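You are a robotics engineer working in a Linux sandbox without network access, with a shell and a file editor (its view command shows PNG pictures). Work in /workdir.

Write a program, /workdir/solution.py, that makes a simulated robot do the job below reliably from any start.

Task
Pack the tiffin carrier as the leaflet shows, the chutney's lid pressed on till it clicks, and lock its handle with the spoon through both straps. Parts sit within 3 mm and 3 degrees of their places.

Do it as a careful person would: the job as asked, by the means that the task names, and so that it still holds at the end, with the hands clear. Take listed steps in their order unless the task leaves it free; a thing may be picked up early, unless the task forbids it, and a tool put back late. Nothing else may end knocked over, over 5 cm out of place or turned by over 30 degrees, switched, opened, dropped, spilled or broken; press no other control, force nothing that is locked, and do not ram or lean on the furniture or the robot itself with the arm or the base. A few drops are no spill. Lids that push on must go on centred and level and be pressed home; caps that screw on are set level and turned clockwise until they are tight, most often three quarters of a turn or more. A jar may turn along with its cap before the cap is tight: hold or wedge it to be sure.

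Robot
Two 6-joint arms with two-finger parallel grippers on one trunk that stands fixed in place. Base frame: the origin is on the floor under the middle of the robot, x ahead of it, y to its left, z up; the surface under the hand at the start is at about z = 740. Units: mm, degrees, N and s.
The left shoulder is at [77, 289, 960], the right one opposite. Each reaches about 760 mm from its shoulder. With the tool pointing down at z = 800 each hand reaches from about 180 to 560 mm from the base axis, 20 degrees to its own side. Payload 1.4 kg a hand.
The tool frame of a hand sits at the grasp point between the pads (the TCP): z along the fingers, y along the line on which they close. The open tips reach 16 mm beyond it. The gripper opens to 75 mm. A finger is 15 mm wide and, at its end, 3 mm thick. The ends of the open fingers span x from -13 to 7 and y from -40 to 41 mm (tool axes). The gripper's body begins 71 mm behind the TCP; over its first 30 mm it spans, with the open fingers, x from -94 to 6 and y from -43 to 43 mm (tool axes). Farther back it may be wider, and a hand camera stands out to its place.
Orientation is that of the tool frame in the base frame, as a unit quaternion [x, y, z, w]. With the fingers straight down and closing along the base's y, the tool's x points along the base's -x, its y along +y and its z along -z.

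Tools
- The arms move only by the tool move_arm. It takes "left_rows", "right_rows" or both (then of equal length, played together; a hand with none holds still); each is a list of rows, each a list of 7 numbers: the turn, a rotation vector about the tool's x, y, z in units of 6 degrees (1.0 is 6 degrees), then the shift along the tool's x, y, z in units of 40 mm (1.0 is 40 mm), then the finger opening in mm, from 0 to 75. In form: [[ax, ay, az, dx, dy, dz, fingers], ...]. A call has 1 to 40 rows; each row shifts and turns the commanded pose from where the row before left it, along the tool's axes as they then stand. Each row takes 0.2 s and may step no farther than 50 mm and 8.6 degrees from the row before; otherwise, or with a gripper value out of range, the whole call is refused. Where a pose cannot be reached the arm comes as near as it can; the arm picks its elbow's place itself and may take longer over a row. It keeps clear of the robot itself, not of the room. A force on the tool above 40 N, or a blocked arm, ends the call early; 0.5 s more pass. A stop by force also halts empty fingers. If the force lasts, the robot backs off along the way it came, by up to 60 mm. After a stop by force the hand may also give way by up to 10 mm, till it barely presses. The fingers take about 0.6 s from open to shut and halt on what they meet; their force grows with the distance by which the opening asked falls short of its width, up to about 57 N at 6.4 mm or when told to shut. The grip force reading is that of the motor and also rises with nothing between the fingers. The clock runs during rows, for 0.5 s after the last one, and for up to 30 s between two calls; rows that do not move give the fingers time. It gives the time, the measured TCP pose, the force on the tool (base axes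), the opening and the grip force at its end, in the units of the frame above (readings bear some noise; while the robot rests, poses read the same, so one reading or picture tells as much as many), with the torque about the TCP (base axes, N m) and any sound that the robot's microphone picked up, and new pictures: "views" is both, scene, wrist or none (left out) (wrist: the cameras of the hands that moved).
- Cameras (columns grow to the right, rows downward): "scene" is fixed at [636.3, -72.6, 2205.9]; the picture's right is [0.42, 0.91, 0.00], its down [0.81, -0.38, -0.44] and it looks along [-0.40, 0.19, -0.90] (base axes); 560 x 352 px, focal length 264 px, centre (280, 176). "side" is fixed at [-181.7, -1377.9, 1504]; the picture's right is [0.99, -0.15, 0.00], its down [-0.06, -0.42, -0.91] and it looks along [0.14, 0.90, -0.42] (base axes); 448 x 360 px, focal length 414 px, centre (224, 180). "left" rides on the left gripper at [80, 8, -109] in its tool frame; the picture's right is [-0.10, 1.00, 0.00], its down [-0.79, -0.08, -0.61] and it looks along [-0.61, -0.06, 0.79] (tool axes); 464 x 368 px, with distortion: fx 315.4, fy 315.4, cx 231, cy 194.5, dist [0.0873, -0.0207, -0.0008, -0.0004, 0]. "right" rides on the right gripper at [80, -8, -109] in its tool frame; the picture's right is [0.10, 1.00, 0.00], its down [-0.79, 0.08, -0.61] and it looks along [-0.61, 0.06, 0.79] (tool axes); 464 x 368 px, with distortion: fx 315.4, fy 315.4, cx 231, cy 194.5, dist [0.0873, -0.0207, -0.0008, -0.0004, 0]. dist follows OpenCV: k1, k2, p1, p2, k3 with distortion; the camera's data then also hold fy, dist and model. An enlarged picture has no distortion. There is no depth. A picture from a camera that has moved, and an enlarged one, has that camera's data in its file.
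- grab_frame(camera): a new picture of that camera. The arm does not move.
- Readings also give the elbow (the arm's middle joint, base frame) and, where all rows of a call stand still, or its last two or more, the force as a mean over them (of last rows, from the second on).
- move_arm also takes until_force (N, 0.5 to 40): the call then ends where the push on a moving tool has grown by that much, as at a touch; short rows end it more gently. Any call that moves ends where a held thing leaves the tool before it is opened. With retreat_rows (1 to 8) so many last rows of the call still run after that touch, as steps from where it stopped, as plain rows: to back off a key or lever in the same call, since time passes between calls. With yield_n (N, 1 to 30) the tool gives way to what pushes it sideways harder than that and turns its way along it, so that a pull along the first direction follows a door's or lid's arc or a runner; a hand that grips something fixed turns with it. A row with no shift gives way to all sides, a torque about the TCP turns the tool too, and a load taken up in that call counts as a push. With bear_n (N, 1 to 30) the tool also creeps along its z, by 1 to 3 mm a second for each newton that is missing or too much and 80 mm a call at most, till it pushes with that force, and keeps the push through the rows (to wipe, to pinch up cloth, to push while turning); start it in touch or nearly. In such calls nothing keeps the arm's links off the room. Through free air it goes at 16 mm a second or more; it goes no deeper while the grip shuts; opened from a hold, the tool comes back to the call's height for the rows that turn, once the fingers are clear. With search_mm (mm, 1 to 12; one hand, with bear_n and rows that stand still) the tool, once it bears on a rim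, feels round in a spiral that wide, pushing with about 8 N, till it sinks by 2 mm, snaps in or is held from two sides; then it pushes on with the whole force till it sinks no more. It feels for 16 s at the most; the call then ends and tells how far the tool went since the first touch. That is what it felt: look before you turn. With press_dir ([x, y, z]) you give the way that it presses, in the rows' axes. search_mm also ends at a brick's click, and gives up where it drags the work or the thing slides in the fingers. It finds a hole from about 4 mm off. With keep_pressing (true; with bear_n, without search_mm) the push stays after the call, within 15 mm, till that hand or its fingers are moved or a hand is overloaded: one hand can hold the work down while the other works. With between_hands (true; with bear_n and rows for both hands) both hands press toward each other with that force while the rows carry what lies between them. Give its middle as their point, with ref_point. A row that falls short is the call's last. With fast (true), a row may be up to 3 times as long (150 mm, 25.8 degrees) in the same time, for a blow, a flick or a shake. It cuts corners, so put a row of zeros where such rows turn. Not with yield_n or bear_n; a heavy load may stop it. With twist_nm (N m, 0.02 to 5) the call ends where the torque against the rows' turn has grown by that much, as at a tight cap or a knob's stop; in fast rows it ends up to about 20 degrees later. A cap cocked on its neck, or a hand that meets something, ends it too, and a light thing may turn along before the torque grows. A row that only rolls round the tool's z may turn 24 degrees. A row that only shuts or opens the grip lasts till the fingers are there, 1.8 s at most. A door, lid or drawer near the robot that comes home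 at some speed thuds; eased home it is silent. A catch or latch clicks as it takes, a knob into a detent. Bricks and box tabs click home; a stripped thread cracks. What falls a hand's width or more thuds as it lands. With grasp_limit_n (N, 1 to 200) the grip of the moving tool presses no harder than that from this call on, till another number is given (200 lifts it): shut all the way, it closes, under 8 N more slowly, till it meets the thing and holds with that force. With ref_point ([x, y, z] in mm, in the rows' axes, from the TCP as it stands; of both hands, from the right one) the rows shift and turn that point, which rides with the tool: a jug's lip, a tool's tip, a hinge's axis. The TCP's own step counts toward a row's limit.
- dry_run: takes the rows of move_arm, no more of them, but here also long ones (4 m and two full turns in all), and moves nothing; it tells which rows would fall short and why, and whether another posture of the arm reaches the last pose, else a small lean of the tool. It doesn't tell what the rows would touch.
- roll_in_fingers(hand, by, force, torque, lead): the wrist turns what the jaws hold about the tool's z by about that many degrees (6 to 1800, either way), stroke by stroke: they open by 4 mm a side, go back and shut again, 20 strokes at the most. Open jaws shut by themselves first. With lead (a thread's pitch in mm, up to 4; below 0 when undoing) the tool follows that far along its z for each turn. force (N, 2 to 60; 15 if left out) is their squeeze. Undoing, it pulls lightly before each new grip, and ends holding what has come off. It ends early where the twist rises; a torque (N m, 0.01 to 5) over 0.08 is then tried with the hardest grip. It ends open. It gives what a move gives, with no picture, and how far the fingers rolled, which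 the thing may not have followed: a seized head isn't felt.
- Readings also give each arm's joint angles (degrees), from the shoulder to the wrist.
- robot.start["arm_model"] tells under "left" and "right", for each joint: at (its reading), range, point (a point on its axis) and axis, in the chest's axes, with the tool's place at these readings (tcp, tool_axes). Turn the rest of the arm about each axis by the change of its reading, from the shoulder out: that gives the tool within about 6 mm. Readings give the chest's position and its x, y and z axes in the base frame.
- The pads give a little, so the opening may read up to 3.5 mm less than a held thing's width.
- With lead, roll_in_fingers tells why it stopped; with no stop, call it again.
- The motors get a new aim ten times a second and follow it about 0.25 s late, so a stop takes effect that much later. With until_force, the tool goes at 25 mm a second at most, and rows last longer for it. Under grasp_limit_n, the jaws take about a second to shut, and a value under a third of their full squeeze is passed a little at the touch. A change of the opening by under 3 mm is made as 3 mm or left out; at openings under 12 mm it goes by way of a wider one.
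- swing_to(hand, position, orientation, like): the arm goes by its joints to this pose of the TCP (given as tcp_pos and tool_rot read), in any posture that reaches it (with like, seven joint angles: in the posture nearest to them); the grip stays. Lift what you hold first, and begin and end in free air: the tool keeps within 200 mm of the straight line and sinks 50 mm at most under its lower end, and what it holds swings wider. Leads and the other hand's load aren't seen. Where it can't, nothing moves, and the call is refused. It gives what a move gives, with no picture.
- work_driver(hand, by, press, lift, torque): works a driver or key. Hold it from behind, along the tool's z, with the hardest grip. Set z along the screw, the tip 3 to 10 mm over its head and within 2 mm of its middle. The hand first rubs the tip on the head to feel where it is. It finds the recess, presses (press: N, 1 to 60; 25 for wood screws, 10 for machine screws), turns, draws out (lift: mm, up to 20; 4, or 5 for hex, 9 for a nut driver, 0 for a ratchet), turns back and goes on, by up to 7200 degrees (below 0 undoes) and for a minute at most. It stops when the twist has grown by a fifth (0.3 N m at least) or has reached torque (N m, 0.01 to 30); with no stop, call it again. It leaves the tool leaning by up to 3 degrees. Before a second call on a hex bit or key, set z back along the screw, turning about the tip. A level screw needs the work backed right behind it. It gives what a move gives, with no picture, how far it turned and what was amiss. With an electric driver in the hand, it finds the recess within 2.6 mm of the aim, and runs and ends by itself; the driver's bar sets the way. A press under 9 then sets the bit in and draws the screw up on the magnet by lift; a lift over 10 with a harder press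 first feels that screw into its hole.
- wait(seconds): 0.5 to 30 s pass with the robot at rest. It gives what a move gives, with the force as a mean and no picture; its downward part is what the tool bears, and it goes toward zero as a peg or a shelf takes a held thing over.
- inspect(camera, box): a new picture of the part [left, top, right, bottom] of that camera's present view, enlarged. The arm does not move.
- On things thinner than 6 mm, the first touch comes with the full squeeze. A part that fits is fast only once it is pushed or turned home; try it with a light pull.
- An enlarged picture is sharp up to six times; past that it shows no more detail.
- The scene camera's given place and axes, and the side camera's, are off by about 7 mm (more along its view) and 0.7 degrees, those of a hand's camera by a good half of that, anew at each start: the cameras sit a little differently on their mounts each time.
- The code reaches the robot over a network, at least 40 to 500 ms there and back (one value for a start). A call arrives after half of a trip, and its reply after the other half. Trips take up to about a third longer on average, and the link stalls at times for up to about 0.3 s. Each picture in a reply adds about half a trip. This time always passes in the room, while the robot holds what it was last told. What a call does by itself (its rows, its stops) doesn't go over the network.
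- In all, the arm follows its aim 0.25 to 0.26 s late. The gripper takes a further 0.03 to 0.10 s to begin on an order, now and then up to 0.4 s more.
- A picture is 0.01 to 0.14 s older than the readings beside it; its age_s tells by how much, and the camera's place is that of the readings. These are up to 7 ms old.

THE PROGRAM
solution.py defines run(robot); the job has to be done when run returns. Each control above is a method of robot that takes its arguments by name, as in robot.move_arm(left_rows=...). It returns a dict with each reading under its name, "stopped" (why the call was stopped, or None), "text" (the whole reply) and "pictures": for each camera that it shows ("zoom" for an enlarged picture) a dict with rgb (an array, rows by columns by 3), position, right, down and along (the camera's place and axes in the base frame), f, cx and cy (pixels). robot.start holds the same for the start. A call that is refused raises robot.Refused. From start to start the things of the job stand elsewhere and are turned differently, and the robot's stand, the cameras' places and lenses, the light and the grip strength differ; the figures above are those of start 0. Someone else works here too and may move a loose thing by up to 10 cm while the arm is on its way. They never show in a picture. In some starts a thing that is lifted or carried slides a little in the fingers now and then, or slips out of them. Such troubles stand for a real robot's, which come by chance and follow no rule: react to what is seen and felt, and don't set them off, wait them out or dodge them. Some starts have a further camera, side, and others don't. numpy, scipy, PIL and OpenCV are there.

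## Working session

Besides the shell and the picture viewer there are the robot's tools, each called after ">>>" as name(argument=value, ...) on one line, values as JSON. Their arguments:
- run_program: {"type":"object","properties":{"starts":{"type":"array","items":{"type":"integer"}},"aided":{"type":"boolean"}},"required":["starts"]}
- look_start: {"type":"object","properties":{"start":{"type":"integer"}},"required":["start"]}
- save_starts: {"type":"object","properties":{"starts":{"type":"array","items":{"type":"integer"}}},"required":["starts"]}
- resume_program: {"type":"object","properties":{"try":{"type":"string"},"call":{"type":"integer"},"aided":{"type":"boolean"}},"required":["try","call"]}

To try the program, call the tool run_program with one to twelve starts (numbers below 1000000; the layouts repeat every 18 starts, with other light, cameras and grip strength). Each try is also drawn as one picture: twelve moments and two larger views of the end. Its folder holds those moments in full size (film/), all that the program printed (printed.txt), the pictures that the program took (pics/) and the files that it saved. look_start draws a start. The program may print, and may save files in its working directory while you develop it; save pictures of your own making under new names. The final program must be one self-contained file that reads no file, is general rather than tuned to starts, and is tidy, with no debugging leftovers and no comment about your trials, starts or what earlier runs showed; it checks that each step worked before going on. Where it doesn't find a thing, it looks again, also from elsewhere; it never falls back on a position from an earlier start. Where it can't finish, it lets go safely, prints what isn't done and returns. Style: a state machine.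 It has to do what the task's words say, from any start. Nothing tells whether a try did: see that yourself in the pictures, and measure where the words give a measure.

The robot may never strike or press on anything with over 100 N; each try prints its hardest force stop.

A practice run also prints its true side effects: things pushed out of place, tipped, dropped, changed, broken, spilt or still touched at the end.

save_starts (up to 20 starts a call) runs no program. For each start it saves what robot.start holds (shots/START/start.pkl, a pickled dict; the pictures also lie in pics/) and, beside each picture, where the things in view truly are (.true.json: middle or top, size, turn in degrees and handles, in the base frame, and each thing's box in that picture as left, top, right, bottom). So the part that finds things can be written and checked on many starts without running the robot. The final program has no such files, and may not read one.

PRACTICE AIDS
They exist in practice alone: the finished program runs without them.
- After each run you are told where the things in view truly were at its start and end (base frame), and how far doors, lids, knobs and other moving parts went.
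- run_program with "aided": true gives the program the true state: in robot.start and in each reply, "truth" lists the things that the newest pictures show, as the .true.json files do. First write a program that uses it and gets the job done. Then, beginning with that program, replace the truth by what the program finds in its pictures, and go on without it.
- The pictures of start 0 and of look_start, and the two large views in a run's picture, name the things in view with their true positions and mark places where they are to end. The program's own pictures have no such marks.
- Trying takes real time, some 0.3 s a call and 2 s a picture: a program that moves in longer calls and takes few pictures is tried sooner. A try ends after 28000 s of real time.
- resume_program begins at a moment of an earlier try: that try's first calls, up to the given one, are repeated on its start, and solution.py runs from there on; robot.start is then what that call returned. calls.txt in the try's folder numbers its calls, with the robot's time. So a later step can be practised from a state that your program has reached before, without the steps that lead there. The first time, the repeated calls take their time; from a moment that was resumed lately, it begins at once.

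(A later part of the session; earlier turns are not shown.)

```bash
cd /workdir && cat src/c_arm.py src/d_view.py
```

```text
# ----------------------------------------------------------------------------------------------
# Arms
# ----------------------------------------------------------------------------------------------

JOINTS = [0, 1, 3, 4, 5, 6]                                  # the third reading is no real joint
FRICTION_LAG = np.array([0.3, 0.5, 0.4, 0.35, 0.33, 0.33])   # degrees that a joint trails its aim
GEAR_PLAY = np.array([0.16, 0.03, 0.015, 0.02, 0.05, 0.04])  # degrees that a link trails its motor
DROOP = np.array([0, 0, 0, 0.09, 0.06, 0.01])                # degrees of play that weight takes up
FLEX = np.array([0, 0.04, 0.055, 0.25, 0.66, 0.48])          # degrees per N m behind the motor
MOST_BASE_ERROR = 8.0                                        # degrees that it amounts to in a joint
STIFFNESS = np.array([1.4, 1.4, 1.4, 0.175, 0.175, 0.175])   # N m per degree of the motors' springs
JOINT_JITTER = 0.13                                          # scatter of one small move, degrees
LINK_MASSES = (1.47, 0.98, 0.47, 0.4, 0.65)


class Chain:
    """Kinematics of one arm: base swivel, three parallel hinges, wrist swivel and roll."""

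    def __init__(self, model, chest):
        self.zero = np.array(model["at"])[JOINTS]
        self.limits = np.array(model["range"])[JOINTS]
        self.points = np.array(model["point"])[JOINTS] + chest
        self.axes = unit(np.array(model["axis"])[JOINTS])
        rot = Rotation.from_matrix(np.transpose(model["tool_axes"])).as_matrix()
        self.tool = pose(rot, np.array(model["tcp"]) + chest)
        square = np.array([0.0, 0, 90, 90, 90, 0])
        self.tool, self.points, self.axes = self.frames(square)
        self.zero = square

    def frames(self, q):
        """Tool pose, and a point and the axis of each joint."""
        m, points, axes = np.broadcast_to(np.eye(4), q.shape[:-1] + (4, 4)), [], []
        for i, (point, axis) in enumerate(zip(self.points, self.axes)):
            points.append(transform(m, point))
            axes.append(m[..., :3, :3] @ axis)
            rot = turn(axis, q[..., i] - self.zero[i])
            m = m @ pose(rot, point - rot @ point)
        return m @ self.tool, np.stack(points, -2), np.stack(axes, -2)

    def forward(self, q):
        return self.frames(q)[0]

    def jacobian(self, q, point):
        """Shift of a point on the hand, and the hand's turn, per degree of each joint."""
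        _, points, axes = self.frames(q)
        return np.swapaxes(np.concatenate([np.radians(np.cross(axes, point - points)), axes], -1), -1, -2)

    def backward(self, tool):
        """Joint angles with the elbow up; nan where the arm is too short."""
        base, shoulder, elbow, hinge, swivel, roll = self.points
        centre = np.array([roll[0], roll[1], swivel[2]])
        wrist = transform(tool, transform(inverse(self.tool), centre))
        azimuth = heading_of(wrist - base)
        rot = turn(EZ, -azimuth) @ tool[..., :3, :3] @ self.tool[:3, :3].T
        lean = np.arctan2(rot[..., 0, 2], rot[..., 2, 2])
        side = -np.degrees(np.arcsin(np.clip(rot[..., 1, 2], -1, 1)))
        spin = np.degrees(np.arctan2(rot[..., 1, 0], rot[..., 1, 1]))
        drop = hinge[2] - centre[2]
        out = length((wrist - base)[..., :2]) + drop * np.sin(lean) - (shoulder[0] - base[0])
        up = wrist[..., 2] + drop * np.cos(lean) - shoulder[2]
        upper, fore, span = length(elbow - shoulder), length(hinge - elbow), np.hypot(out, up)
        with np.errstate(invalid="ignore"):
            lift = np.arctan2(out, up) - np.arccos((upper**2 + span**2 - fore**2) / (2 * upper * span))
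            bend = np.arccos((span**2 - upper**2 - fore**2) / (2 * upper * fore))
        bend = bend - np.arctan2(*(hinge - elbow)[[0, 2]])
        angles = [azimuth * np.sign(self.axes[0, 2]), np.degrees(lift), np.degrees(bend),
                  np.degrees(lean - lift - bend), side * np.sign(self.axes[4, 0]),
                  spin * np.sign(self.axes[5, 2])]
        return self.zero + np.stack(angles, -1)

    def margin(self, q):
        """Degrees left to the nearest joint limit or to a nearly straight elbow."""
        room = np.minimum(q - self.limits[:, 0], self.limits[:, 1] - q).min(-1)
        return np.nan_to_num(np.minimum(room, (q[..., 2] - 32) / 2), nan=-99)

    def weight_torques(self, q):
        tool, points, axes = self.frames(q)
        middles = (points[..., 1:3, :] + points[..., 2:4, :]) / 2
        hand = transform(tool, [-35, 0, -100])
        centres = [middles[..., 0, :], middles[..., 1, :], points[..., 4, :], points[..., 5, :], hand]
        torques = np.zeros(q.shape)
        for link, (mass, centre) in enumerate(zip(LINK_MASSES, centres), 2):
            lever = np.cross(axes, centre[..., None, :] - points)[..., 2] / 1000
            torques[..., :link] -= 9.81 * mass * lever[..., :link]
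        return torques


class Arm:
    """One arm. Its poses are true ones: the calibration is applied to the motors' readings."""

    def __init__(self, robot, side):
        self.robot, self.side = robot, side
        self.sign = 1 if side == "left" else -1
        model = robot.start["arm_model"][side]
        self.chain = Chain(model, np.round(robot.start["chest position"]))
        self.q = np.array(model["at"])[JOINTS]
        self.read_mount = inverse(self.chain.forward(self.q)) @ camera_pose(robot.start["pictures"][side])
        self.mount = self.read_mount.copy()
        self.offsets, self.base_error, self.flex = np.zeros(6), np.zeros(6), FLEX.copy()
        self.play, self.levelling = np.zeros(6), np.eye(4)
        self.aim, self.lag = self.q.copy(), FRICTION_LAG.copy()
        self.doubt = np.tile(np.diag([0.3, 0.08]) ** 2, (6, 1, 1))
        self.opening, self.sounds = 75.0, []
        self.held, self.grasp = None, None
        self.read(robot.start)

    # Readings

    def read(self, reply):
        """Takes in a reply; the rounded joint angles are sharpened with the tool's pose."""
        q = np.array(reply[self.side + "_joint angles"])[JOINTS]
        rot = Rotation.from_quat(reply[self.side + "_tool_rot"]).as_matrix()
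        tool = pose(rot, reply[self.side + "_tcp_pos"])
        weights = np.array([0.3, 0.3, 0.3, 0.6, 0.6, 0.6])
        jac = self.chain.jacobian(q, tool[:3, 3]) * weights[:, None]
        miss = twist_between(self.chain.forward(q), tool) * weights
        q = q + np.linalg.solve(jac.T @ jac + np.eye(6), jac.T @ miss)
        self.play = np.clip(self.play - (q - self.q), -GEAR_PLAY, GEAR_PLAY)
        self.q = q
        self.width = reply[self.side + "_gripper_width"]
        self.force = np.array(reply[self.side + "_force"])
        self.reply = reply

    def link_angles(self, q, play=0.0):
        """The true angles behind the motors' readings."""
        torques = self.chain.weight_torques(q)
        base = np.linalg.solve(self.chain.jacobian(q, self.chain.points[0]), self.base_error)
        base /= np.maximum(1, np.abs(base).max(-1, keepdims=True) / MOST_BASE_ERROR)
        return q + self.offsets + base + self.flex * torques + DROOP * np.tanh(torques / 0.02) + play

    def pose_at(self, q, play=0.0):
        return self.levelling @ self.chain.forward(self.link_angles(q, play))

    @property
    def pose(self):
        return self.pose_at(self.q, self.play)

    def joints_for(self, tool, rounds=5):
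        links = self.chain.backward(inverse(self.levelling) @ tool)
        q = links - self.offsets
        for _ in range(rounds):
            q = q + links - self.link_angles(q)
        return q

    # Motion

    def send(self, aims, **options):
        """Plays joint aims as rows of move_arm. False if the call ended early."""
        tools = self.chain.forward(np.vstack([self.aim, aims]))
        steps = inverse(tools[:-1]) @ tools[1:]
        rows = np.c_[to_rotvec(steps[:, :3, :3]) / 6, steps[:, :3, 3] / 40,
                     np.full(len(steps), self.opening)]
        for first in range(0, len(rows), 40):
            chunk = {self.side + "_rows": rows[first:first + 40].tolist()}
            self.read(self.robot.move_arm(**chunk, **options))
            if self.reply["stopped"] or "out of reach" in self.reply["text"]:
                self.aim = self.q.copy()
                self.doubt[:, 0, 0] += 0.5**2
                return False
        self.aim = aims[-1].copy()
        return True

    def follow(self, path, **options):
        """Moves through joint angles, aiming ahead of each moving joint by its friction lag."""
        start = self.q
        moves = np.diff(np.vstack([start, path]), axis=0)
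        ways = np.sign(moves) * (np.abs(moves).sum(0) > 0.03)
        aims = np.clip(path + ways * self.lag, *(self.chain.limits + [1, -1]).T)
        aims = in_rows(self.chain, np.vstack([self.aim, aims]))
        if not self.send(np.vstack([aims, aims[-1] + 0.003, aims[-1]]), **options):
            return False
        self.learn_friction(path[-1], ways[-1], self.q - start)
        trail = -GEAR_PLAY * ways[-1]
        self.play = np.where(np.abs(moves[-1]) > 2 * GEAR_PLAY, trail, self.play)
        return True

    def learn_friction(self, goal, ways, moved):
        """Kalman update, joint by joint, of where the motor pulls to and how far it lags."""
        self.doubt[:, 0, 0] += 0.03**2 + min(0.3, 0.01 * np.abs(moved).max()) ** 2
        self.doubt[:, 1, 1] += 0.01**2
        for j in np.flatnonzero(ways):
            surprise = self.q[j] - (self.aim[j] - ways[j] * self.lag[j])
            if abs(moved[j]) < 0.04:
                surprise -= 0.08 * ways[j]
            h = np.array([1, -ways[j]])
            gain = self.doubt[j] @ h / (h @ self.doubt[j] @ h + JOINT_JITTER**2)
            self.doubt[j] -= np.outer(gain, h @ self.doubt[j])
            self.aim[j] += gain[0] * surprise
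            self.lag[j] = np.clip(self.lag[j] + gain[1] * surprise, 0.15, 0.8)

    def correction(self, goal, point, turn_weight):
        """The joint step toward a goal that moves only those joints which are worth their jitter."""
        ref = pose(at=point)
        now = self.pose @ ref
        weights = np.r_[1, 1, 1, np.full(3, turn_weight)]
        miss = twist_between(now, goal @ ref) * weights
        links = self.link_angles(self.q)
        gearing = (self.link_angles(self.q + np.eye(6)) - links).T
        jac = self.chain.jacobian(links, now[:3, 3]) @ gearing * weights[:, None]
        best, step = np.inf, np.zeros(6)
        for used in map(np.array, itertools.product([False, True], repeat=6)):
            if used.any():
                part = np.linalg.lstsq(jac[:, used], miss, rcond=None)[0]
                cost = np.sum((miss - jac[:, used] @ part) ** 2) + np.sum((JOINT_JITTER * jac[:, used]) ** 2)
                if cost < best:
                    best, step = cost, np.zeros(6)
                    step[used] = part
        return step + np.where(step != 0, self.play + GEAR_PLAY * np.sign(step), 0)

    def settle(self, goal, within=0.7, point=(0, 0, 0), turn_weight=1.5, tries=14):
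        """Brings a point of the hand to its goal by small corrections; returns what is left."""
        ref = pose(at=point)
        for attempt in range(tries + 1):
            miss = twist_between(self.pose @ ref, goal @ ref)
            left = max(length(miss[:3]), 0.6 * turn_weight * length(miss[3:]))
            if left < within * (1 + 0.04 * attempt) or attempt == tries:
                return left
            self.follow((self.q + self.correction(goal, point, turn_weight))[None])

    def glide(self, goal, step=15.0, **options):
        """Moves the hand along a straight line."""
        start = self.pose
        twist = twist_between(start, goal)
        count = int(max(length(twist[:3]) / step, length(twist[3:]) / 4)) + 1
        path = self.joints_for(nudged(start, np.linspace(0, 1, count + 1)[1:, None] * twist))
        if self.chain.margin(path).min() < -4:
            raise Setback("the %s arm cannot reach there" % self.side)
        travel = path[-1] - self.q - self.play
        still = np.abs(path - self.q - self.play).max(0) < 0.12
        return self.follow(np.where(still, self.q, path + GEAR_PLAY * np.sign(travel)), **options)

    def swing(self, *postures, step=5.0):
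        """Moves along straight lines in joint space."""
        return self.follow(joint_path([self.q, *postures], step)[1:])

    def fingers(self, opening, force=200):
        self.opening = float(np.clip(opening, 0, 75))
        self.send(np.tile(self.aim, (2, 1)), grasp_limit_n=force)
        self.doubt[:, 0, 0] += 0.15**2

    # Camera

    def look(self, box=None):
        if box is None:
            reply = self.robot.grab_frame(camera=self.side)
        else:
            reply = self.robot.inspect(camera=self.side, box=[int(round(b)) for b in box])
        return View(self, next(iter(reply["pictures"].values())))


def joint_path(postures, step):
    parts = [np.asarray(postures[0], float)[None]]
    for a, b in itertools.pairwise(np.asarray(postures, float)):
        parts.append(np.linspace(a, b, int(np.abs(b - a).max() / step) + 2)[1:])
    return np.vstack(parts)


def in_rows(chain, aims):
    """Subdivides joint aims so that no step is too long for a row. The first aim is left out."""
    tools = chain.forward(aims)
    steps = inverse(tools[:-1]) @ tools[1:]
    counts = np.maximum(length(steps[:, :3, 3]) / 42, length(to_rotvec(steps[:, :3, :3])) / 7.5)
    return np.vstack([np.linspace(a, b, int(n) + 2)[1:] for a, b, n in zip(aims, aims[1:], counts)])


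# ----------------------------------------------------------------------------------------------
# Pictures
# ----------------------------------------------------------------------------------------------

def camera_pose(picture):
    axes = np.array([picture["right"], picture["down"], picture["along"]]).T
    return pose(Rotation.from_matrix(axes).as_matrix(), picture["position"])


class View:
    """A picture from a hand camera with the state of the arm that took it."""

    def __init__(self, arm, picture):
        self.arm, self.rgb = arm, np.ascontiguousarray(picture["rgb"], np.uint8)
        self.focal = picture["f"]
        self.centre = np.array([picture["cx"], picture["cy"]]) - 0.5
        self.lens = np.array(picture.get("dist", np.zeros(5)), float)
        self.q = arm.chain.backward(camera_pose(picture) @ inverse(arm.read_mount))
        self.play, self.width = arm.play.copy(), arm.width
        self.place()

    def place(self, slack=0.0):
        self.hand = self.arm.pose_at(self.q, self.play + slack)
        self.pose = self.hand @ self.arm.mount

    @cached_property
    def free(self):
        return past_hand(self, int(2 + self.focal / 130)).astype(np.float32)

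    @cached_property
    def smooth(self):
        return cv2.GaussianBlur(self.rgb.astype(np.float32), (0, 0), 0.7)

    @cached_property
    def grain(self):
        """The edge strength that noise alone gives."""
        strips = cv2.blur(self.smooth, (1, 7))
        return max(0.8, np.percentile(length(strips[:, 2:] - strips[:, :-2]), 35))

    def tints(self, pixels):
        """Logarithms of red over green, blue over green, and green, all relative to the table's."""
        red, green, blue = np.moveaxis(np.log((sample(self.smooth, pixels) + 1) / self.arm.table_colour), -1, 0)
        return np.stack([red - green, blue - green, green], -1)

    def project(self, points):
        """Pixels of points; far outside the picture for those behind or beside the camera."""
        local = transform(inverse(self.pose), points)
        flat = np.clip(local[..., :2] / np.maximum(local[..., 2:], 1e-3), -1.25, 1.25)
        x, y = flat[..., 0], flat[..., 1]
        k1, k2, p1, p2, _ = self.lens
        r2 = x * x + y * y
        grow = 1 + k1 * r2 + k2 * r2 * r2 + 2 * p1 * y + 2 * p2 * x
        return self.focal * np.stack([x * grow + p2 * r2, y * grow + p1 * r2], -1) + self.centre

    def flatten(self, pixels):
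        """Undistorted picture coordinates, as seen at unit depth."""
        flat = (np.reshape(pixels, (-1, 1, 2)) - self.centre) / self.focal
        return cv2.undistortPoints(flat, np.eye(3), self.lens)[:, 0]

    def rays(self, pixels):
        flat = self.flatten(pixels)
        return unit(np.c_[flat, np.ones(len(flat))]) @ self.pose[:3, :3].T

    def on_level(self, pixels, z):
        rays, eye = self.rays(pixels), self.pose[:3, 3]
        return eye + rays * ((z - eye[2]) / np.minimum(rays[:, 2:], -1e-3))

    def shows(self, pixels, border=2):
        size = np.array(self.rgb.shape[1::-1])
        return np.all((pixels >= border) & (pixels <= size - 1 - border), axis=-1) & (sample(self.free, pixels) > 0.99)


def sample(image, pixels):
    """Bilinear samples of an image at an array of pixels."""
    flat = pixels.reshape(-1, 2).astype(np.float32)
    padded = np.resize(flat, (len(flat) // 1024 + 1, 1024, 2))
    values = cv2.remap(image, padded, None, cv2.INTER_LINEAR, borderMode=cv2.BORDER_REPLICATE)
    return values.reshape((-1,) + image.shape[2:])[:len(flat)].reshape(pixels.shape[:-1] + image.shape[2:])


def nearest_point(eyes, rays):
    """The point nearest to some rays, and how well they fix it."""
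    across = np.eye(3) - rays[:, :, None] * rays[:, None, :]
    total = across.sum(0) + 1e-9 * np.eye(3)
    return np.linalg.solve(total, np.einsum("nij,nj->i", across, eyes)), np.linalg.eigvalsh(total)[0]
```

```bash
cd /workdir && cat src/e_fit.py src/f_calibrate.py
```

```text
def past_hand(view, margin):
    """Mask of the pixels that the camera's own hand does not cover."""
    mask = np.ones(view.rgb.shape[:2], np.uint8)
    solids = [finger[i:i + 2] for finger in finger_corners(view.width) for i in range(len(FINGER) - 1)]
    for corners in solids + [grid([-94, 9], [-64, 64], [-63, -90])]:
        pixels = view.project(transform(view.hand, corners.reshape(-1, 3)))
        cv2.fillConvexPoly(mask, cv2.convexHull(np.int32(pixels)), 0)
    return cv2.erode(mask, np.ones((2 * margin + 1,) * 2, np.uint8)) > 0


# ----------------------------------------------------------------------------------------------
# Fitting outlines to pictures
# ----------------------------------------------------------------------------------------------

class EdgeProfiles:
    """Edge strength across each visible point of a thing's outline, in some views.

    The unknowns are the thing's shift, its turn about a pivot and its size, in units of their spread."""

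    def __init__(self, shape, at, views, spread, pivot, others, reach):
        rows, self.outline = [], []
        for view in views:
            eye = view.pose[:3, 3]
            points, tangents = shape.outline(transform(inverse(at), eye))
            points, tangents = transform(at, points), tangents @ at[:3, :3].T
            pixels = view.project(points)
            seen = view.shows(pixels, 4)
            seen[seen] = in_sight([Thing(shape, at), *others], points[seen], eye)
            self.outline.append(len(points))
            points, tangents, pixels = points[seen], tangents[seen], pixels[seen]
            ways = unit(view.project(points + 0.1 * tangents) - pixels)
            normals = ways[:, ::-1] * [1, -1]
            by_shift = np.stack([np.sum((view.project(points + 0.1 * e) - pixels) * normals, 1) * 10
                                 for e in np.eye(3)], 1)
            motion = np.c_[by_shift, np.radians(np.cross(points - pivot, by_shift))] * spread
            growth = np.sum((points - pivot) * by_shift, 1) * (0.025 if shape.soft else 0.001)
            rows.append((view, pixels, ways, normals, np.c_[motion, growth]))
        self.motion = np.vstack([row[-1] for row in rows])
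        self.half = int(np.clip(reach * length(self.motion).max(initial=0), 0, 110)) + 8
        across, beside = np.arange(-self.half - 1, self.half + 2), np.arange(-3, 4, 1.5)
        strengths = []
        for view, pixels, ways, normals, _ in rows:
            spots = pixels[:, None] + normals[:, None] * across[:, None]
            colours = np.mean([sample(view.smooth, spots + s * ways[:, None]) for s in beside], axis=0)
            usable = view.shows(spots)
            strengths.append(length(colours[:, 2:] - colours[:, :-2]) * usable[:, 1:-1] / view.grain)
        slope = np.vstack(strengths)
        before, after = np.roll(slope, 1, 1), np.roll(slope, -1, 1)
        self.peaks = np.where((slope > before) & (slope >= after), slope**2 / (slope**2 + 25), 0)
        self.peaks *= (slope > 2.2) * (0.6 + 0.4 * slope / (slope + 15))
        bend = np.minimum(before + after - 2 * slope, -1e-6)
        self.offsets = across[1:-1] + np.clip((before - after) / (2 * bend), -0.5, 0.5)

    def search(self, rng):
        """The unknowns that bring most points near edges, by narrowing down random guesses."""
        guesses, blur = rng.uniform(-2, 2, (2500, 7)), np.inf
        starts = np.arange(len(self.peaks)) * self.peaks.shape[1] + self.half
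        for _ in range(9):
            moves = guesses @ self.motion.T
            blur = np.clip(0.16 * np.median(moves.std(0)), 0.8, blur)
            field = ndimage.gaussian_filter1d(ndimage.maximum_filter1d(self.peaks, 2 * int(blur) + 1), blur)
            scores = field.ravel()[starts + np.clip(np.rint(moves), -self.half, self.half).astype(int)].mean(1)
            best = guesses[np.argsort(-scores * (1 - 0.004 * np.sum(guesses**2, 1)))[:40]]
            parents, first, second = best[rng.integers(0, 40, (3, 700))]
            guesses = np.r_[best, parents + 0.45 * (first - second)]
        return best[0]

    def nearest(self, values, tolerance):
        """For each point its miss of the best edge close by, and that edge's worth."""
        misses = self.offsets - (self.motion @ values)[:, None]
        worth = self.peaks * np.exp(-0.5 * (misses / tolerance) ** 2)
        index = np.arange(len(worth)), worth.argmax(1)
        return misses[index], worth[index]

    def refine(self, values, prior, tolerances):
        for tolerance in tolerances:
            misses, worth = self.nearest(values, tolerance)
            weighted = self.motion.T * worth * min(1, 60 / len(worth))
            self.normal = weighted @ self.motion + np.eye(7)
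            values = values + np.linalg.solve(self.normal, weighted @ misses + prior - values)
        return values


class Fit:
    """A shape's pose in some views, sought within twice the spread (mm and degrees) of a guess.

    support is the share of its visible outline that lies on edges, and doubt is the pose's spread."""

    def __init__(self, shape, guess, views, spread, others=(), pivot=None):
        spread = np.maximum(spread, 1e-3)
        pivot = transform(guess, shape.middle) if pivot is None else pivot
        self.pose, self.support, self.doubt, self.seen = guess, 0.0, spread, 0.0
        total, rng = np.zeros(7), np.random.default_rng(0)
        for reach in (3, 0, 0):
            edges = EdgeProfiles(shape, self.pose, views, spread, pivot, others, reach)
            self.seen = len(edges.peaks) / np.mean(edges.outline)
            if len(edges.peaks) < 12:
                self.support = 0.0
                return
            values = edges.refine(edges.search(rng) if reach else np.zeros(7), -total, (2, 2, 1.5, 1.5, 1.2, 1.2))
            total[:6] += values[:6]
            twist = values[:6] * spread
            self.pose = nudged(shift(*pivot), twist) @ shift(*-pivot) @ self.pose
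            pivot = pivot + twist[:3]
            self.support = np.mean(edges.nearest(values, 1.2)[1] > 0.12)
            self.doubt = spread * np.sqrt(np.diag(np.linalg.inv(edges.normal)))[:6]


# ----------------------------------------------------------------------------------------------
# Calibration: the arms' joint errors from features that many pictures share
# ----------------------------------------------------------------------------------------------

def feature_tracks(views):
    """Lists of (view number, picture coordinates), one list for each feature of the room."""
    sift = cv2.SIFT_create(900, contrastThreshold=0.02, enable_precise_upscale=True)
    spots, codes = [], []
    for view in views:
        grey = cv2.cvtColor(view.rgb, cv2.COLOR_RGB2GRAY)
        keys, code = sift.detectAndCompute(grey, past_hand(view, 7).astype(np.uint8))
        spots.append(view.flatten([k.pt for k in keys]) if keys else np.zeros((0, 2)))
        codes.append(np.sqrt(code / code.sum(1, keepdims=True)) if keys else np.zeros((0, 128)))
    links = []
    for i, j in itertools.combinations(range(len(views)), 2):
        unlike = 1 - codes[i] @ codes[j].T
        if min(unlike.shape) < 12:
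            continue
        own, other = np.arange(len(unlike)), unlike.argmin(1)
        best, second = np.partition(unlike, 1, axis=1)[:, :2].T
        own = own[(unlike.argmin(0)[other] == own) & (best < 0.55 * second)]
        if len(own) < 12:
            continue
        _, agree = cv2.findEssentialMat(spots[i][own], spots[j][other[own]], np.eye(3), cv2.RANSAC,
                                        0.99, 0.8 / views[i].focal, 200)
        if agree is not None and agree.sum() >= 10 and agree.mean() > 0.5:
            links += [(best[a], (i, a), (j, other[a])) for a in own[agree.ravel() > 0]]
    track_of = {}
    for _, a, b in sorted(links):
        first, second = (track_of.setdefault(key, dict([key])) for key in (a, b))
        if not first.keys() & second.keys():
            first.update(second)
            track_of.update((key, first) for key in second.items())
    tracks = {id(track): track for track in track_of.values() if len(track) >= 3}
    return [[(i, spots[i][k]) for i, k in track.items()] for track in tracks.values()]


class Calibration:
    """Bundle adjustment of each arm's joint offsets, base error, flex and camera mount."""

    ARM_SPREAD = np.r_[1, 1, 1, 4, 4, 4, 20, 10, 10, 1, 1, 1, 0.25 * FLEX + 1e-3, [4] * 3, [0.4] * 3]
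    VIEW_SPREAD = np.array([0.05, 0.02, 0.02, 0.03, 0.04, 0.04])

    def __init__(self, arms, views):
        self.arms, self.views = arms, views
        self.mounts = [arm.mount for arm in arms]
        self.own = [[i for i, view in enumerate(views) if view.arm is arm] for arm in arms]
        self.spread = np.r_[np.tile(self.ARM_SPREAD, len(arms)), np.tile(self.VIEW_SPREAD, len(views))]
        self.values = np.zeros(len(self.spread))
        self.apply()
        points, seen = [], []
        for track in feature_tracks(views):
            cameras = np.array([views[i].pose for i, _ in track])
            rays = unit(np.array([camera[:3, :3] @ np.r_[flat, 1] for camera, (_, flat) in zip(cameras, track)]))
            point, firmness = nearest_point(cameras[:, :3, 3], rays)
            if firmness > 0.04 and transform(inverse(cameras), point)[:, 2].min() > 80:
                seen += [(i, len(points), *flat) for i, flat in track]
                points.append(point)
        if len(points) < 60:
            raise Setback("the pictures share too few features to calibrate the arms")
        seen = np.array(seen)
        self.points, self.flat = np.array(points), seen[:, 2:]
        self.view_index, self.point_index = seen[:, :2].T.astype(int)

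    def arm_poses(self, number, values, slack):
        """Sets an arm's errors. Gives its cameras, and how far its readings are off near the table,
        where they are right on average: that ties the calibration to the robot's base frame."""
        arm, views = self.arms[number], [self.views[i] for i in self.own[number]]
        arm.offsets, arm.base_error, arm.flex = values[:6], values[6:12], FLEX + values[12:18]
        arm.mount = nudged(np.eye(4), values[18:]) @ self.mounts[number]
        links = arm.link_angles(np.array([v.q for v in views]), np.array([v.play for v in views]) + slack)
        spots = grid([270, 420], arm.sign * np.array([100, 250, 400]), [TABLE_Z + 60])
        off = arm.pose_at(arm.chain.backward(pose(FINGERS_DOWN, spots)))[:, :3, 3] - spots
        return arm.chain.forward(links) @ arm.mount, (off / [8, 8, 2]).ravel()

    def apply(self):
        """Takes on the present values and notes how cameras and base frame move with each."""
        size = len(self.ARM_SPREAD)
        per_arm, per_view = np.split(self.values.copy(), [size * len(self.arms)])
        self.motion = np.zeros((len(self.views), 6, len(self.values)))
        self.normal, self.slope = np.diag(self.spread**-2.0), self.values / self.spread**2
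        for number, (values, own) in enumerate(zip(per_arm.reshape(-1, size), self.own)):
            slack, span = per_view.reshape(-1, 6)[own], slice(size * number, size * (number + 1))
            varied = [self.arm_poses(number, values + 1e-3 * e, slack) for e in np.eye(size)]
            cameras, off = self.arm_poses(number, values, slack)
            self.motion[own, :, span] = 1e3 * np.stack([twist_between(cameras, c) for c, _ in varied], -1)
            tie = 1e3 * np.array([o - off for _, o in varied])
            self.normal[span, span] += tie @ tie.T
            self.slope[span] += tie @ off
            for i, view_slack in zip(own, slack):
                view, first = self.views[i], len(per_arm) + 6 * i
                view.place(view_slack)
                links = view.arm.link_angles(view.q)
                self.motion[i, :, first:first + 6] = view.arm.chain.jacobian(links, view.pose[:3, 3])

    def step(self, tolerance):
        """One robust Gauss-Newton step; returns the misses in pixels before it."""
        vi, pi = self.view_index, self.point_index
        cameras = np.array([view.pose for view in self.views])[vi]
        to_camera, ray = np.swapaxes(cameras[:, :3, :3], 1, 2), self.points[pi] - cameras[:, :3, 3]
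        local = np.einsum("nij,nj->ni", to_camera, ray)
        depth, focal = np.maximum(local[:, 2:], 20), self.views[0].focal
        miss = focal * (local[:, :2] / depth - self.flat)
        weight = (local[:, 2] > 20) / (0.5 * tolerance * (1 + (length(miss) / tolerance) ** 2 / 2))
        by_point = to_camera[:, :2] - (local[:, :2] / depth)[:, :, None] * to_camera[:, 2:]
        by_point *= (focal * weight[:, None] / depth)[:, :, None]
        by_camera = np.concatenate([-by_point, np.radians(by_point @ skew(ray))], 2)

        def summed(index, count, a, b):
            total = np.zeros((count, a.shape[2], b.shape[2]))
            np.add.at(total, index, np.swapaxes(a, 1, 2) @ b)
            return total

        n, m, rest = len(self.views), len(self.points), (miss * weight[:, None])[:, :, None]
        point_inverse = np.linalg.inv(summed(pi, m, by_point, by_point) + 1e-6 * np.eye(3))
        point_slope = summed(pi, m, by_point, rest)
        cross = summed(pi * n + vi, m * n, by_camera, by_point).reshape(m, 6 * n, 3)
        carried = cross @ point_inverse
        normal = -np.tensordot(carried, cross, ([0, 2], [0, 2])).reshape(n, 6, n, 6)
        normal[np.arange(n), :, np.arange(n)] += summed(vi, n, by_camera, by_camera)
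        slope = summed(vi, n, by_camera, rest).ravel() - (carried @ point_slope).sum(0).ravel()
        motion = self.motion.reshape(6 * n, -1)
        change = -np.linalg.solve(motion.T @ normal.reshape(6 * n, -1) @ motion + self.normal,
                                  motion.T @ slope + self.slope)
        self.points -= (point_inverse @ (point_slope + ((motion @ change) @ cross)[:, :, None]))[:, :, 0]
        self.values += change
        self.apply()
        return length(miss)

    def solve(self):
        for tolerance in (60, 40, 30, 20, 10, 10, 5, 5, 3, 2, 1.5, 1, 1, 0.7, 0.7, 0.7):
            misses = self.step(tolerance)
        if np.median(misses) > 0.8:
            raise Setback("the arms' calibration does not fit the pictures")
        return np.median(misses)
```

```bash
cd /workdir && cat src/g_find.py src/h_room.py
```

```text
# ----------------------------------------------------------------------------------------------
# Finding things: patches of the right colour and size seen from above, then their outlines
# ----------------------------------------------------------------------------------------------

TABLE_TINT = (0, 0, -0.1), (0.09, 0.09, 0.35)
STEEL = (0.16, 0.05, 0.7), (0.09, 0.09, 0.45)
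# For each shape: its tint with that tint's spread, and the height on it at which it shows.
COLOURS = {
    FRAME: (*STEEL, 3), TIN: (*STEEL, 47), LID: (*STEEL, 17), SPOON: (*STEEL, 2),
    HANDLE: ((0.12, 0.07, -0.55), (0.1, 0.1, 0.25), 38), REST: ((0.5, -0.3, -0.3), (0.15, 0.25, 0.45), 3),
    PADDU: ((0.64, -0.52, -0.4), (0.15, 0.22, 0.4), 13), IDLI: ((0.18, 0.04, 0.73), (0.08, 0.08, 0.28), 10),
    LADDU: ((0.41, -1.25, 0.33), (0.15, 0.55, 0.35), 15), CUP: ((-0.12, -0.88, 0.29), (0.08, 0.25, 0.3), 25),
    CAP: ((-0.65, -0.43, 0.46), (0.24, 0.14, 0.3), 11)}
ROUND = (TIN, LID, CUP, CAP, PADDU, IDLI, LADDU)
WHOLE_TABLE = np.array([[150, -560], [860, 720]])
CELL = 3.0


def table_colour(views):
    spots = grid(np.arange(250, 650, 10), np.arange(-300, 500, 10), [TABLE_Z])
    pixels = [view.project(spots) for view in views]
    return np.median(np.vstack([sample(view.smooth, p[view.shows(p)]) for view, p in zip(views, pixels)]), axis=0)


def likeness(colour, views, spots):
    """How well what is seen at some spots agrees with a colour, from 0 to 1."""
    tint, spread = colour[:2]
    total, count = np.zeros(len(spots)), np.full(len(spots), 1e-3)
    for view in views:
        steepness = unit(view.pose[:3, 3] - spots)[:, 2]
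        index = np.flatnonzero(steepness > 0.5)
        pixels = view.project(spots[index])
        seen = view.shows(pixels)
        index, weight = index[seen], steepness[index[seen]] ** 4
        total[index] += weight * np.exp(-0.5 * np.sum(((view.tints(pixels[seen]) - tint) / spread) ** 2, 1))
        count[index] += weight
    return total / count


def patches(shape, views, area, z):
    """Poses at which a shape would cover a patch of its colour, with their scores."""
    xs, ys = (np.arange(low, high, CELL) for low, high in np.transpose(area))
    height = COLOURS[shape][2]
    field = likeness(COLOURS[shape], views, grid(xs, ys, [z + height])).reshape(len(xs), -1).astype(np.float32)
    steps = CELL * np.arange(-int(shape.radius / CELL) - 4, int(shape.radius / CELL) + 5)
    cells, disc = grid(steps, steps, [height]), shape in ROUND or shape is FRAME
    yaws, scores = [0] if disc else np.arange(0, 360 if shape is SPOON else 180, 3), []
    for yaw in yaws:
        gaps = length(cells[:, :2]) - shape.radius if disc else shape.distance(cells @ turn(EZ, yaw))
        inside, beside = gaps < 0.5, (gaps > 2) & (gaps < 10)
        kernel = (inside / inside.sum() - beside / beside.sum()).reshape(len(steps), -1)
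        scores.append(cv2.filter2D(field, -1, kernel, borderType=cv2.BORDER_CONSTANT))
    best, turns = np.max(scores, 0), np.argmax(scores, 0)
    peaks = np.argwhere((best == ndimage.maximum_filter(best, 13)) & (best > 0.12))
    return [(best[i, j], upright([xs[i], ys[j], z], yaws[turns[i, j]])) for i, j in peaks]


def best_views(views, thing, count):
    points = transform(thing.pose, thing.shape.skin[::5])
    worth = [view.shows(view.project(points)).mean() ** 2 * unit(view.pose[:3, 3] - thing.middle)[2]
             / length(view.pose[:3, 3] - thing.middle) for view in views]
    return [views[i] for i in np.argsort(worth)[::-1][:count]]


def find(shape, views, others, count=1, area=WHOLE_TABLE, near=None):
    """Up to so many things of a shape that are none of the others, and not far from a place."""
    levels = (TABLE_Z + 2, TABLE_Z + 15) if shape is SPOON else (TABLE_Z + 2,)
    free = [(score, guess) for z in levels for score, guess in patches(shape, views, area, z)
            if not any(overlap(Thing(shape, guess), thing) for thing in others)]
    rated = []
    for score, guess in sorted(free, key=lambda patch: -patch[0])[:count + 3]:
        chosen = best_views(views, Thing(shape, guess), 6)
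        spread = [3, 3, 2.5, 0, 0, 0 if shape in ROUND else 2]
        if shape is FRAME:
            guess = with_straps(Fit(FRAME_FOOT, guess, chosen, spread).pose, chosen)
        fit = Fit(shape, guess, chosen, spread, others)
        far = 0 if near is None else np.clip((length(fit.pose[:3, 3] - near) - 480) / 150, 0, 0.4)
        merit = fit.support + score - far
        if fit.support > 0.75 and fit.seen > 0.4 and merit > 1.17:
            rated.append((merit + fit.support, Thing(shape, fit.pose)))
    things = []
    for _, thing in sorted(rated, key=lambda item: -item[0]):
        if not any(overlap(thing, other) for other in things):
            things.append(thing)
    return things[:count]


def overlap(thing, other):
    if {thing.shape, other.shape} == {SPOON, REST}:
        return False
    return min(other.distance(thing.pose[:3, 3]), thing.distance(other.pose[:3, 3])) < 8


def with_straps(foot, views):
    """The pose of the frame, given that of its round foot: turned so that its straps lie on edges."""
    def on_edges(at):
        return EdgeProfiles(STRAP_EDGES, at, views, np.zeros(6), at[:3, 3], (), 0).nearest(np.zeros(7), 2.5)[1].sum()

    return max((foot @ upright([0, 0, 0], yaw) for yaw in range(0, 180, 2)), key=on_edges)


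def levelling(things):
    """The small correction of the calibrated frame that puts the things' feet on the table."""
    feet = np.array([thing.pose[:3, 3] for thing in things if not thing.shape.soft and thing.shape is not SPOON])
    middle = feet.mean(0)
    spots = feet[:, :2] - middle[:2]
    slope = np.linalg.solve(spots.T @ spots + 60**2 * np.eye(2), spots.T @ feet[:, 2])
    return pose(from_rotvec(np.degrees([-slope[1], slope[0], 0])), [*middle[:2], TABLE_Z]) @ shift(*-middle)


def find_leaflet(points, rng):
    """The leaflet's stand, from the features that lie in a plane leaning away from the robot."""
    points = points[np.all((points > [500, -600, TABLE_Z + 5]) & (points < [1200, 600, 1100]), axis=1)]
    a, b, c = points[rng.integers(0, len(points), (3, 300))]
    normals = unit(np.cross(b - a, c - a))
    inside = np.abs(np.einsum("nij,nj->ni", points - a[:, None], normals)) < 3
    sheet = points[inside[np.argmax(inside.sum(1) * (np.abs(normals[:, 0]) > 0.3))]]
    normal = np.linalg.svd(sheet - sheet.mean(0), full_matrices=False)[2][2]
    normal = normal * np.sign(normal[2])
    across = unit(np.cross(EZ, normal))
    at = pose(np.c_[across, np.cross(normal, across), normal], sheet.mean(0))
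    low, high = np.percentile(transform(inverse(at), sheet), [0.5, 99.5], axis=0)
    return Thing(Shape("leaflet", boxes=[[low - [35, 80, 60], high + [35, 35, 0]]]), at)


def bare_spots(views, things):
    """Spots of the table where nothing but known things stands, with the radius that is flat there."""
    xs, ys = (np.arange(low, high, 5) for low, high in WHOLE_TABLE.T)
    spots = grid(xs, ys, [TABLE_Z])
    steel = [thing for thing in things if thing.shape in (TIN, LID, HANDLE, CUP, CAP)]
    bare = (likeness(TABLE_TINT, views, spots) > 0.4) | (gap_to(steel, spots, 20) < 15)
    bare = ndimage.median_filter(bare.reshape(len(xs), -1), 3)
    radii = 5 * ndimage.distance_transform_edt(np.pad(bare, 1))[1:-1, 1:-1]
    return spots.reshape(len(xs), -1, 3)[::4, ::4].reshape(-1, 3), radii[::4, ::4].ravel()


# ----------------------------------------------------------------------------------------------
# The room: clearances, routes and viewpoints
# ----------------------------------------------------------------------------------------------

PARKED = np.array([-25.0, -10, 90, 60, 90, 0])
UNSURVEYED = Shape("unsurveyed space", boxes=[[(150, -900, 900), (900, 900, 915)], [(650, -900, 900), (660, 900, 1030)]])


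class Room:
    """What is known to stand on the table, and how the arms get past it."""

    def __init__(self, arms):
        self.arms, self.things = arms, []
        self.fixtures = [Thing(STAND, np.eye(4)), Thing(UNSURVEYED, np.eye(4))]
        self.floor = UNSURVEYED.boxes[0][1, 2]
        self.rng = np.random.default_rng(0)

    def other(self, arm):
        return self.arms[arm is self.arms[0]]

    def body_of(self, arm):
        """An arm as things that the other one has to keep away from."""
        joints = arm.chain.frames(arm.q)[1]
        links = Shape("arm", rods=[[a, b, 55] for a, b in itertools.pairwise(joints[:4])],
                      balls=[[p, (70, 70, 70)] for p in joints[2:5]])
        hand = Shape("hand", boxes=[[(-105, -70, -170), (120, 70, -45)], [(-70, -60, -45), (20, 60, 25)]])
        held = [Thing(arm.held.shape, arm.pose @ arm.grasp)] if arm.held else []
        return [Thing(links, np.eye(4)), Thing(hand, arm.pose), *held]

    def clearance(self, tools, opening, without=None, held=None, most=12):
        """How far the hand at these poses, with a thing held in its frame, stays from the things.
        Food counts as a little farther off, since it takes a brush."""
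        things = [thing for thing in self.things if thing is not without]
        skin = np.vstack([np.zeros((0, 3))] + [transform(thing.pose, thing.shape.skin) for thing in things])
        bonus = np.concatenate([[]] + [np.full(len(thing.shape.skin), 1.5 * thing.shape.soft) for thing in things])
        gaps = np.full(len(tools), float(most))
        for first in range(0, len(tools), 100):
            local = transform(inverse(tools[first:first + 100]), skin)
            i, j = np.nonzero(np.all(np.abs(local - [8, 0, -92]) < np.add([102, 64, 108], most), axis=-1))
            np.minimum.at(gaps, first + i, hand_distance(local[i, j], opening) + bonus[j])
            if held and things:
                gaps[first:first + 100] = np.minimum(gaps[first:first + 100], gap_to([held], local, most).min(1))
        return gaps

    def elbow_room(self, arm, q, opening, held=None, most=40):
        """How far the arm in these postures stays from the fixtures, the other arm and its own shoulder."""
        tools, joints, _ = arm.chain.frames(arm.link_angles(q))
        load = [transform(held.pose, held.shape.skin[::3])] if held else []
        points = transform(tools, np.vstack([hand_points(opening), *load]))
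        forearm = np.linspace(joints[:, 2], joints[:, 3], 7, axis=1)
        own = np.concatenate([joints[:, :1], np.linspace(joints[:, 1], joints[:, 2], 7, axis=1)], 1)
        around_it = self.fixtures + self.body_of(self.other(arm))
        return np.min([gap_to(around_it, points, most).min(1), gap_to(around_it, forearm, most + 45).min(1) - 45,
                       length(points[:, ::3, None] - own[:, None]).min((1, 2)) - 65], axis=0)

    def leeway(self, arm, q, most=40):
        """How far the arm in these postures, as it now is, stays from everything."""
        opening, tools = max(arm.width, arm.opening), arm.pose_at(q)
        held = arm.held and Thing(arm.held.shape, arm.grasp)
        points = np.vstack([hand_points(opening), *([transform(held.pose, held.shape.skin)] if held else [])])
        return np.min([self.elbow_room(arm, q, opening, held, most), self.clearance(tools, opening, None, held, most),
                       transform(tools, points)[..., 2].min(1) - self.floor], axis=0)

    def postures(self, arm, count):
        """Random postures with the hand over the table."""
        q = self.rng.uniform([-45, -50, 45, -75, 25, -105], [95, 70, 160, 80, 155, 105], (count, 6))
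        tools = arm.chain.forward(q)
        x, y, z = tools[:, :3, 3].T
        return q[(x > 190) & (np.abs(y) < 620) & (z > self.floor + 40) & (z < 1200) & (tools[:, 2, 2] < 0.3)]

    def route(self, arm, goal):
        """The shortest way to a posture, of some random ones, that keeps well clear of everything."""
        ends = np.array([arm.q, goal])
        raised = [[q] + [r for r in arm.joints_for(pose(at=np.outer([50, 110], EZ)) @ arm.pose_at(q))
                         if arm.chain.margin(r) > 0] + [q - [0, 12, 0, 0, 0, 0]] for q in ends]
        routes = [[a, b] for a in raised[0] for b in raised[1]]
        for a, b in routes * 14:
            via = (a + b) / 2 + self.rng.normal(size=6) * self.rng.uniform(0, 1) * [25, 20, 20, 15, 10, 20]
            via[1] -= self.rng.uniform(0, 25)
            if arm.chain.margin(via) > 0:
                routes.append([a, via, b])
        paths = [joint_path([ends[0], *vias, goal], 2.5) for vias in routes]
        lengths = [length(np.diff(path, axis=0) * [1, 1, 0.7, 0.4, 0.4, 0.2]).sum() for path in paths]
        at_ends = self.leeway(arm, ends) - 1.5
        for wanted, most_tilt in ((30, 14), (16, 25)):
            for i in np.argsort(lengths):
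                tools = arm.pose_at(paths[i])
                if arm.held and arm.held.shape is CUP and tilt_of(tools @ arm.grasp).max() > most_tilt:
                    continue
                gone = np.abs(paths[i][:, None] - ends).max(-1)
                needed = np.minimum(wanted, (at_ends + 0.5 * gone).min(1))
                if all(np.all(self.leeway(arm, paths[i][k::4]) >= needed[k::4]) for k in range(4)):
                    return [q for q in routes[i] if np.abs(q - ends).max(1).min() > 0] + [goal]
        raise Setback("no free way for the %s arm" % arm.side)

    def travel(self, arm, goal):
        if np.abs(goal - arm.q).max() > 1 and not arm.swing(*self.route(arm, goal)):
            raise Setback("the %s arm was stopped: %s" % (arm.side, arm.reply["stopped"]))

    def survey_postures(self, arm):
        """Postures from which the camera sees the arm's side of the table a few times over, and
        others, as unlike as can be, from which it sees the print of the leaflet behind the things."""
        q = self.postures(arm, 16000)
        q = q[self.leeway(arm, q) > 35]
        cameras = arm.pose_at(q) @ arm.mount
        table = grid(np.arange(170, 790, 40), arm.sign * np.arange(-80, 680, 40), [TABLE_Z])
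        ways = table - cameras[:, None, :3, 3]
        worth = in_picture(cameras, table) * unit(ways)[..., 2] ** 2 / np.maximum(length(ways), 330) ** 2
        worth /= worth.max(0) + 1e-12
        chosen, seen = [], np.zeros(len(table))
        for _ in range(13):
            chosen.append(np.argmax(np.sqrt(worth) @ (seen + 0.15) ** -2))
            seen += worth[chosen[-1]]
        backdrop = grid([800], np.arange(-150, 351, 50), [820, 880, 940])
        facing = np.flatnonzero(in_picture(cameras, backdrop).mean(1) > 0.6)
        for _ in range(12):
            unlike = length(((q[facing, None] - q[chosen[12:]]) / q[facing].std(0))).min(1)
            chosen.append(facing[unlike.argmax()])
        tour = [arm.q]
        while chosen:
            tour.append(q[chosen.pop(np.abs(q[chosen] - tour[-1]).max(1).argmin())])
        return tour[1:]


def in_picture(cameras, points):
    """Whether hand cameras at these poses show the points beyond their open fingers."""
    x, y, z = np.moveaxis(transform(inverse(cameras), points), -1, 0)
    return (y > -0.56 * z) & (np.abs(x) < 0.67 * z) & ((y < -0.15 * z) | (np.abs(x) < 0.22 * z) & (y < 0.3 * z))
```

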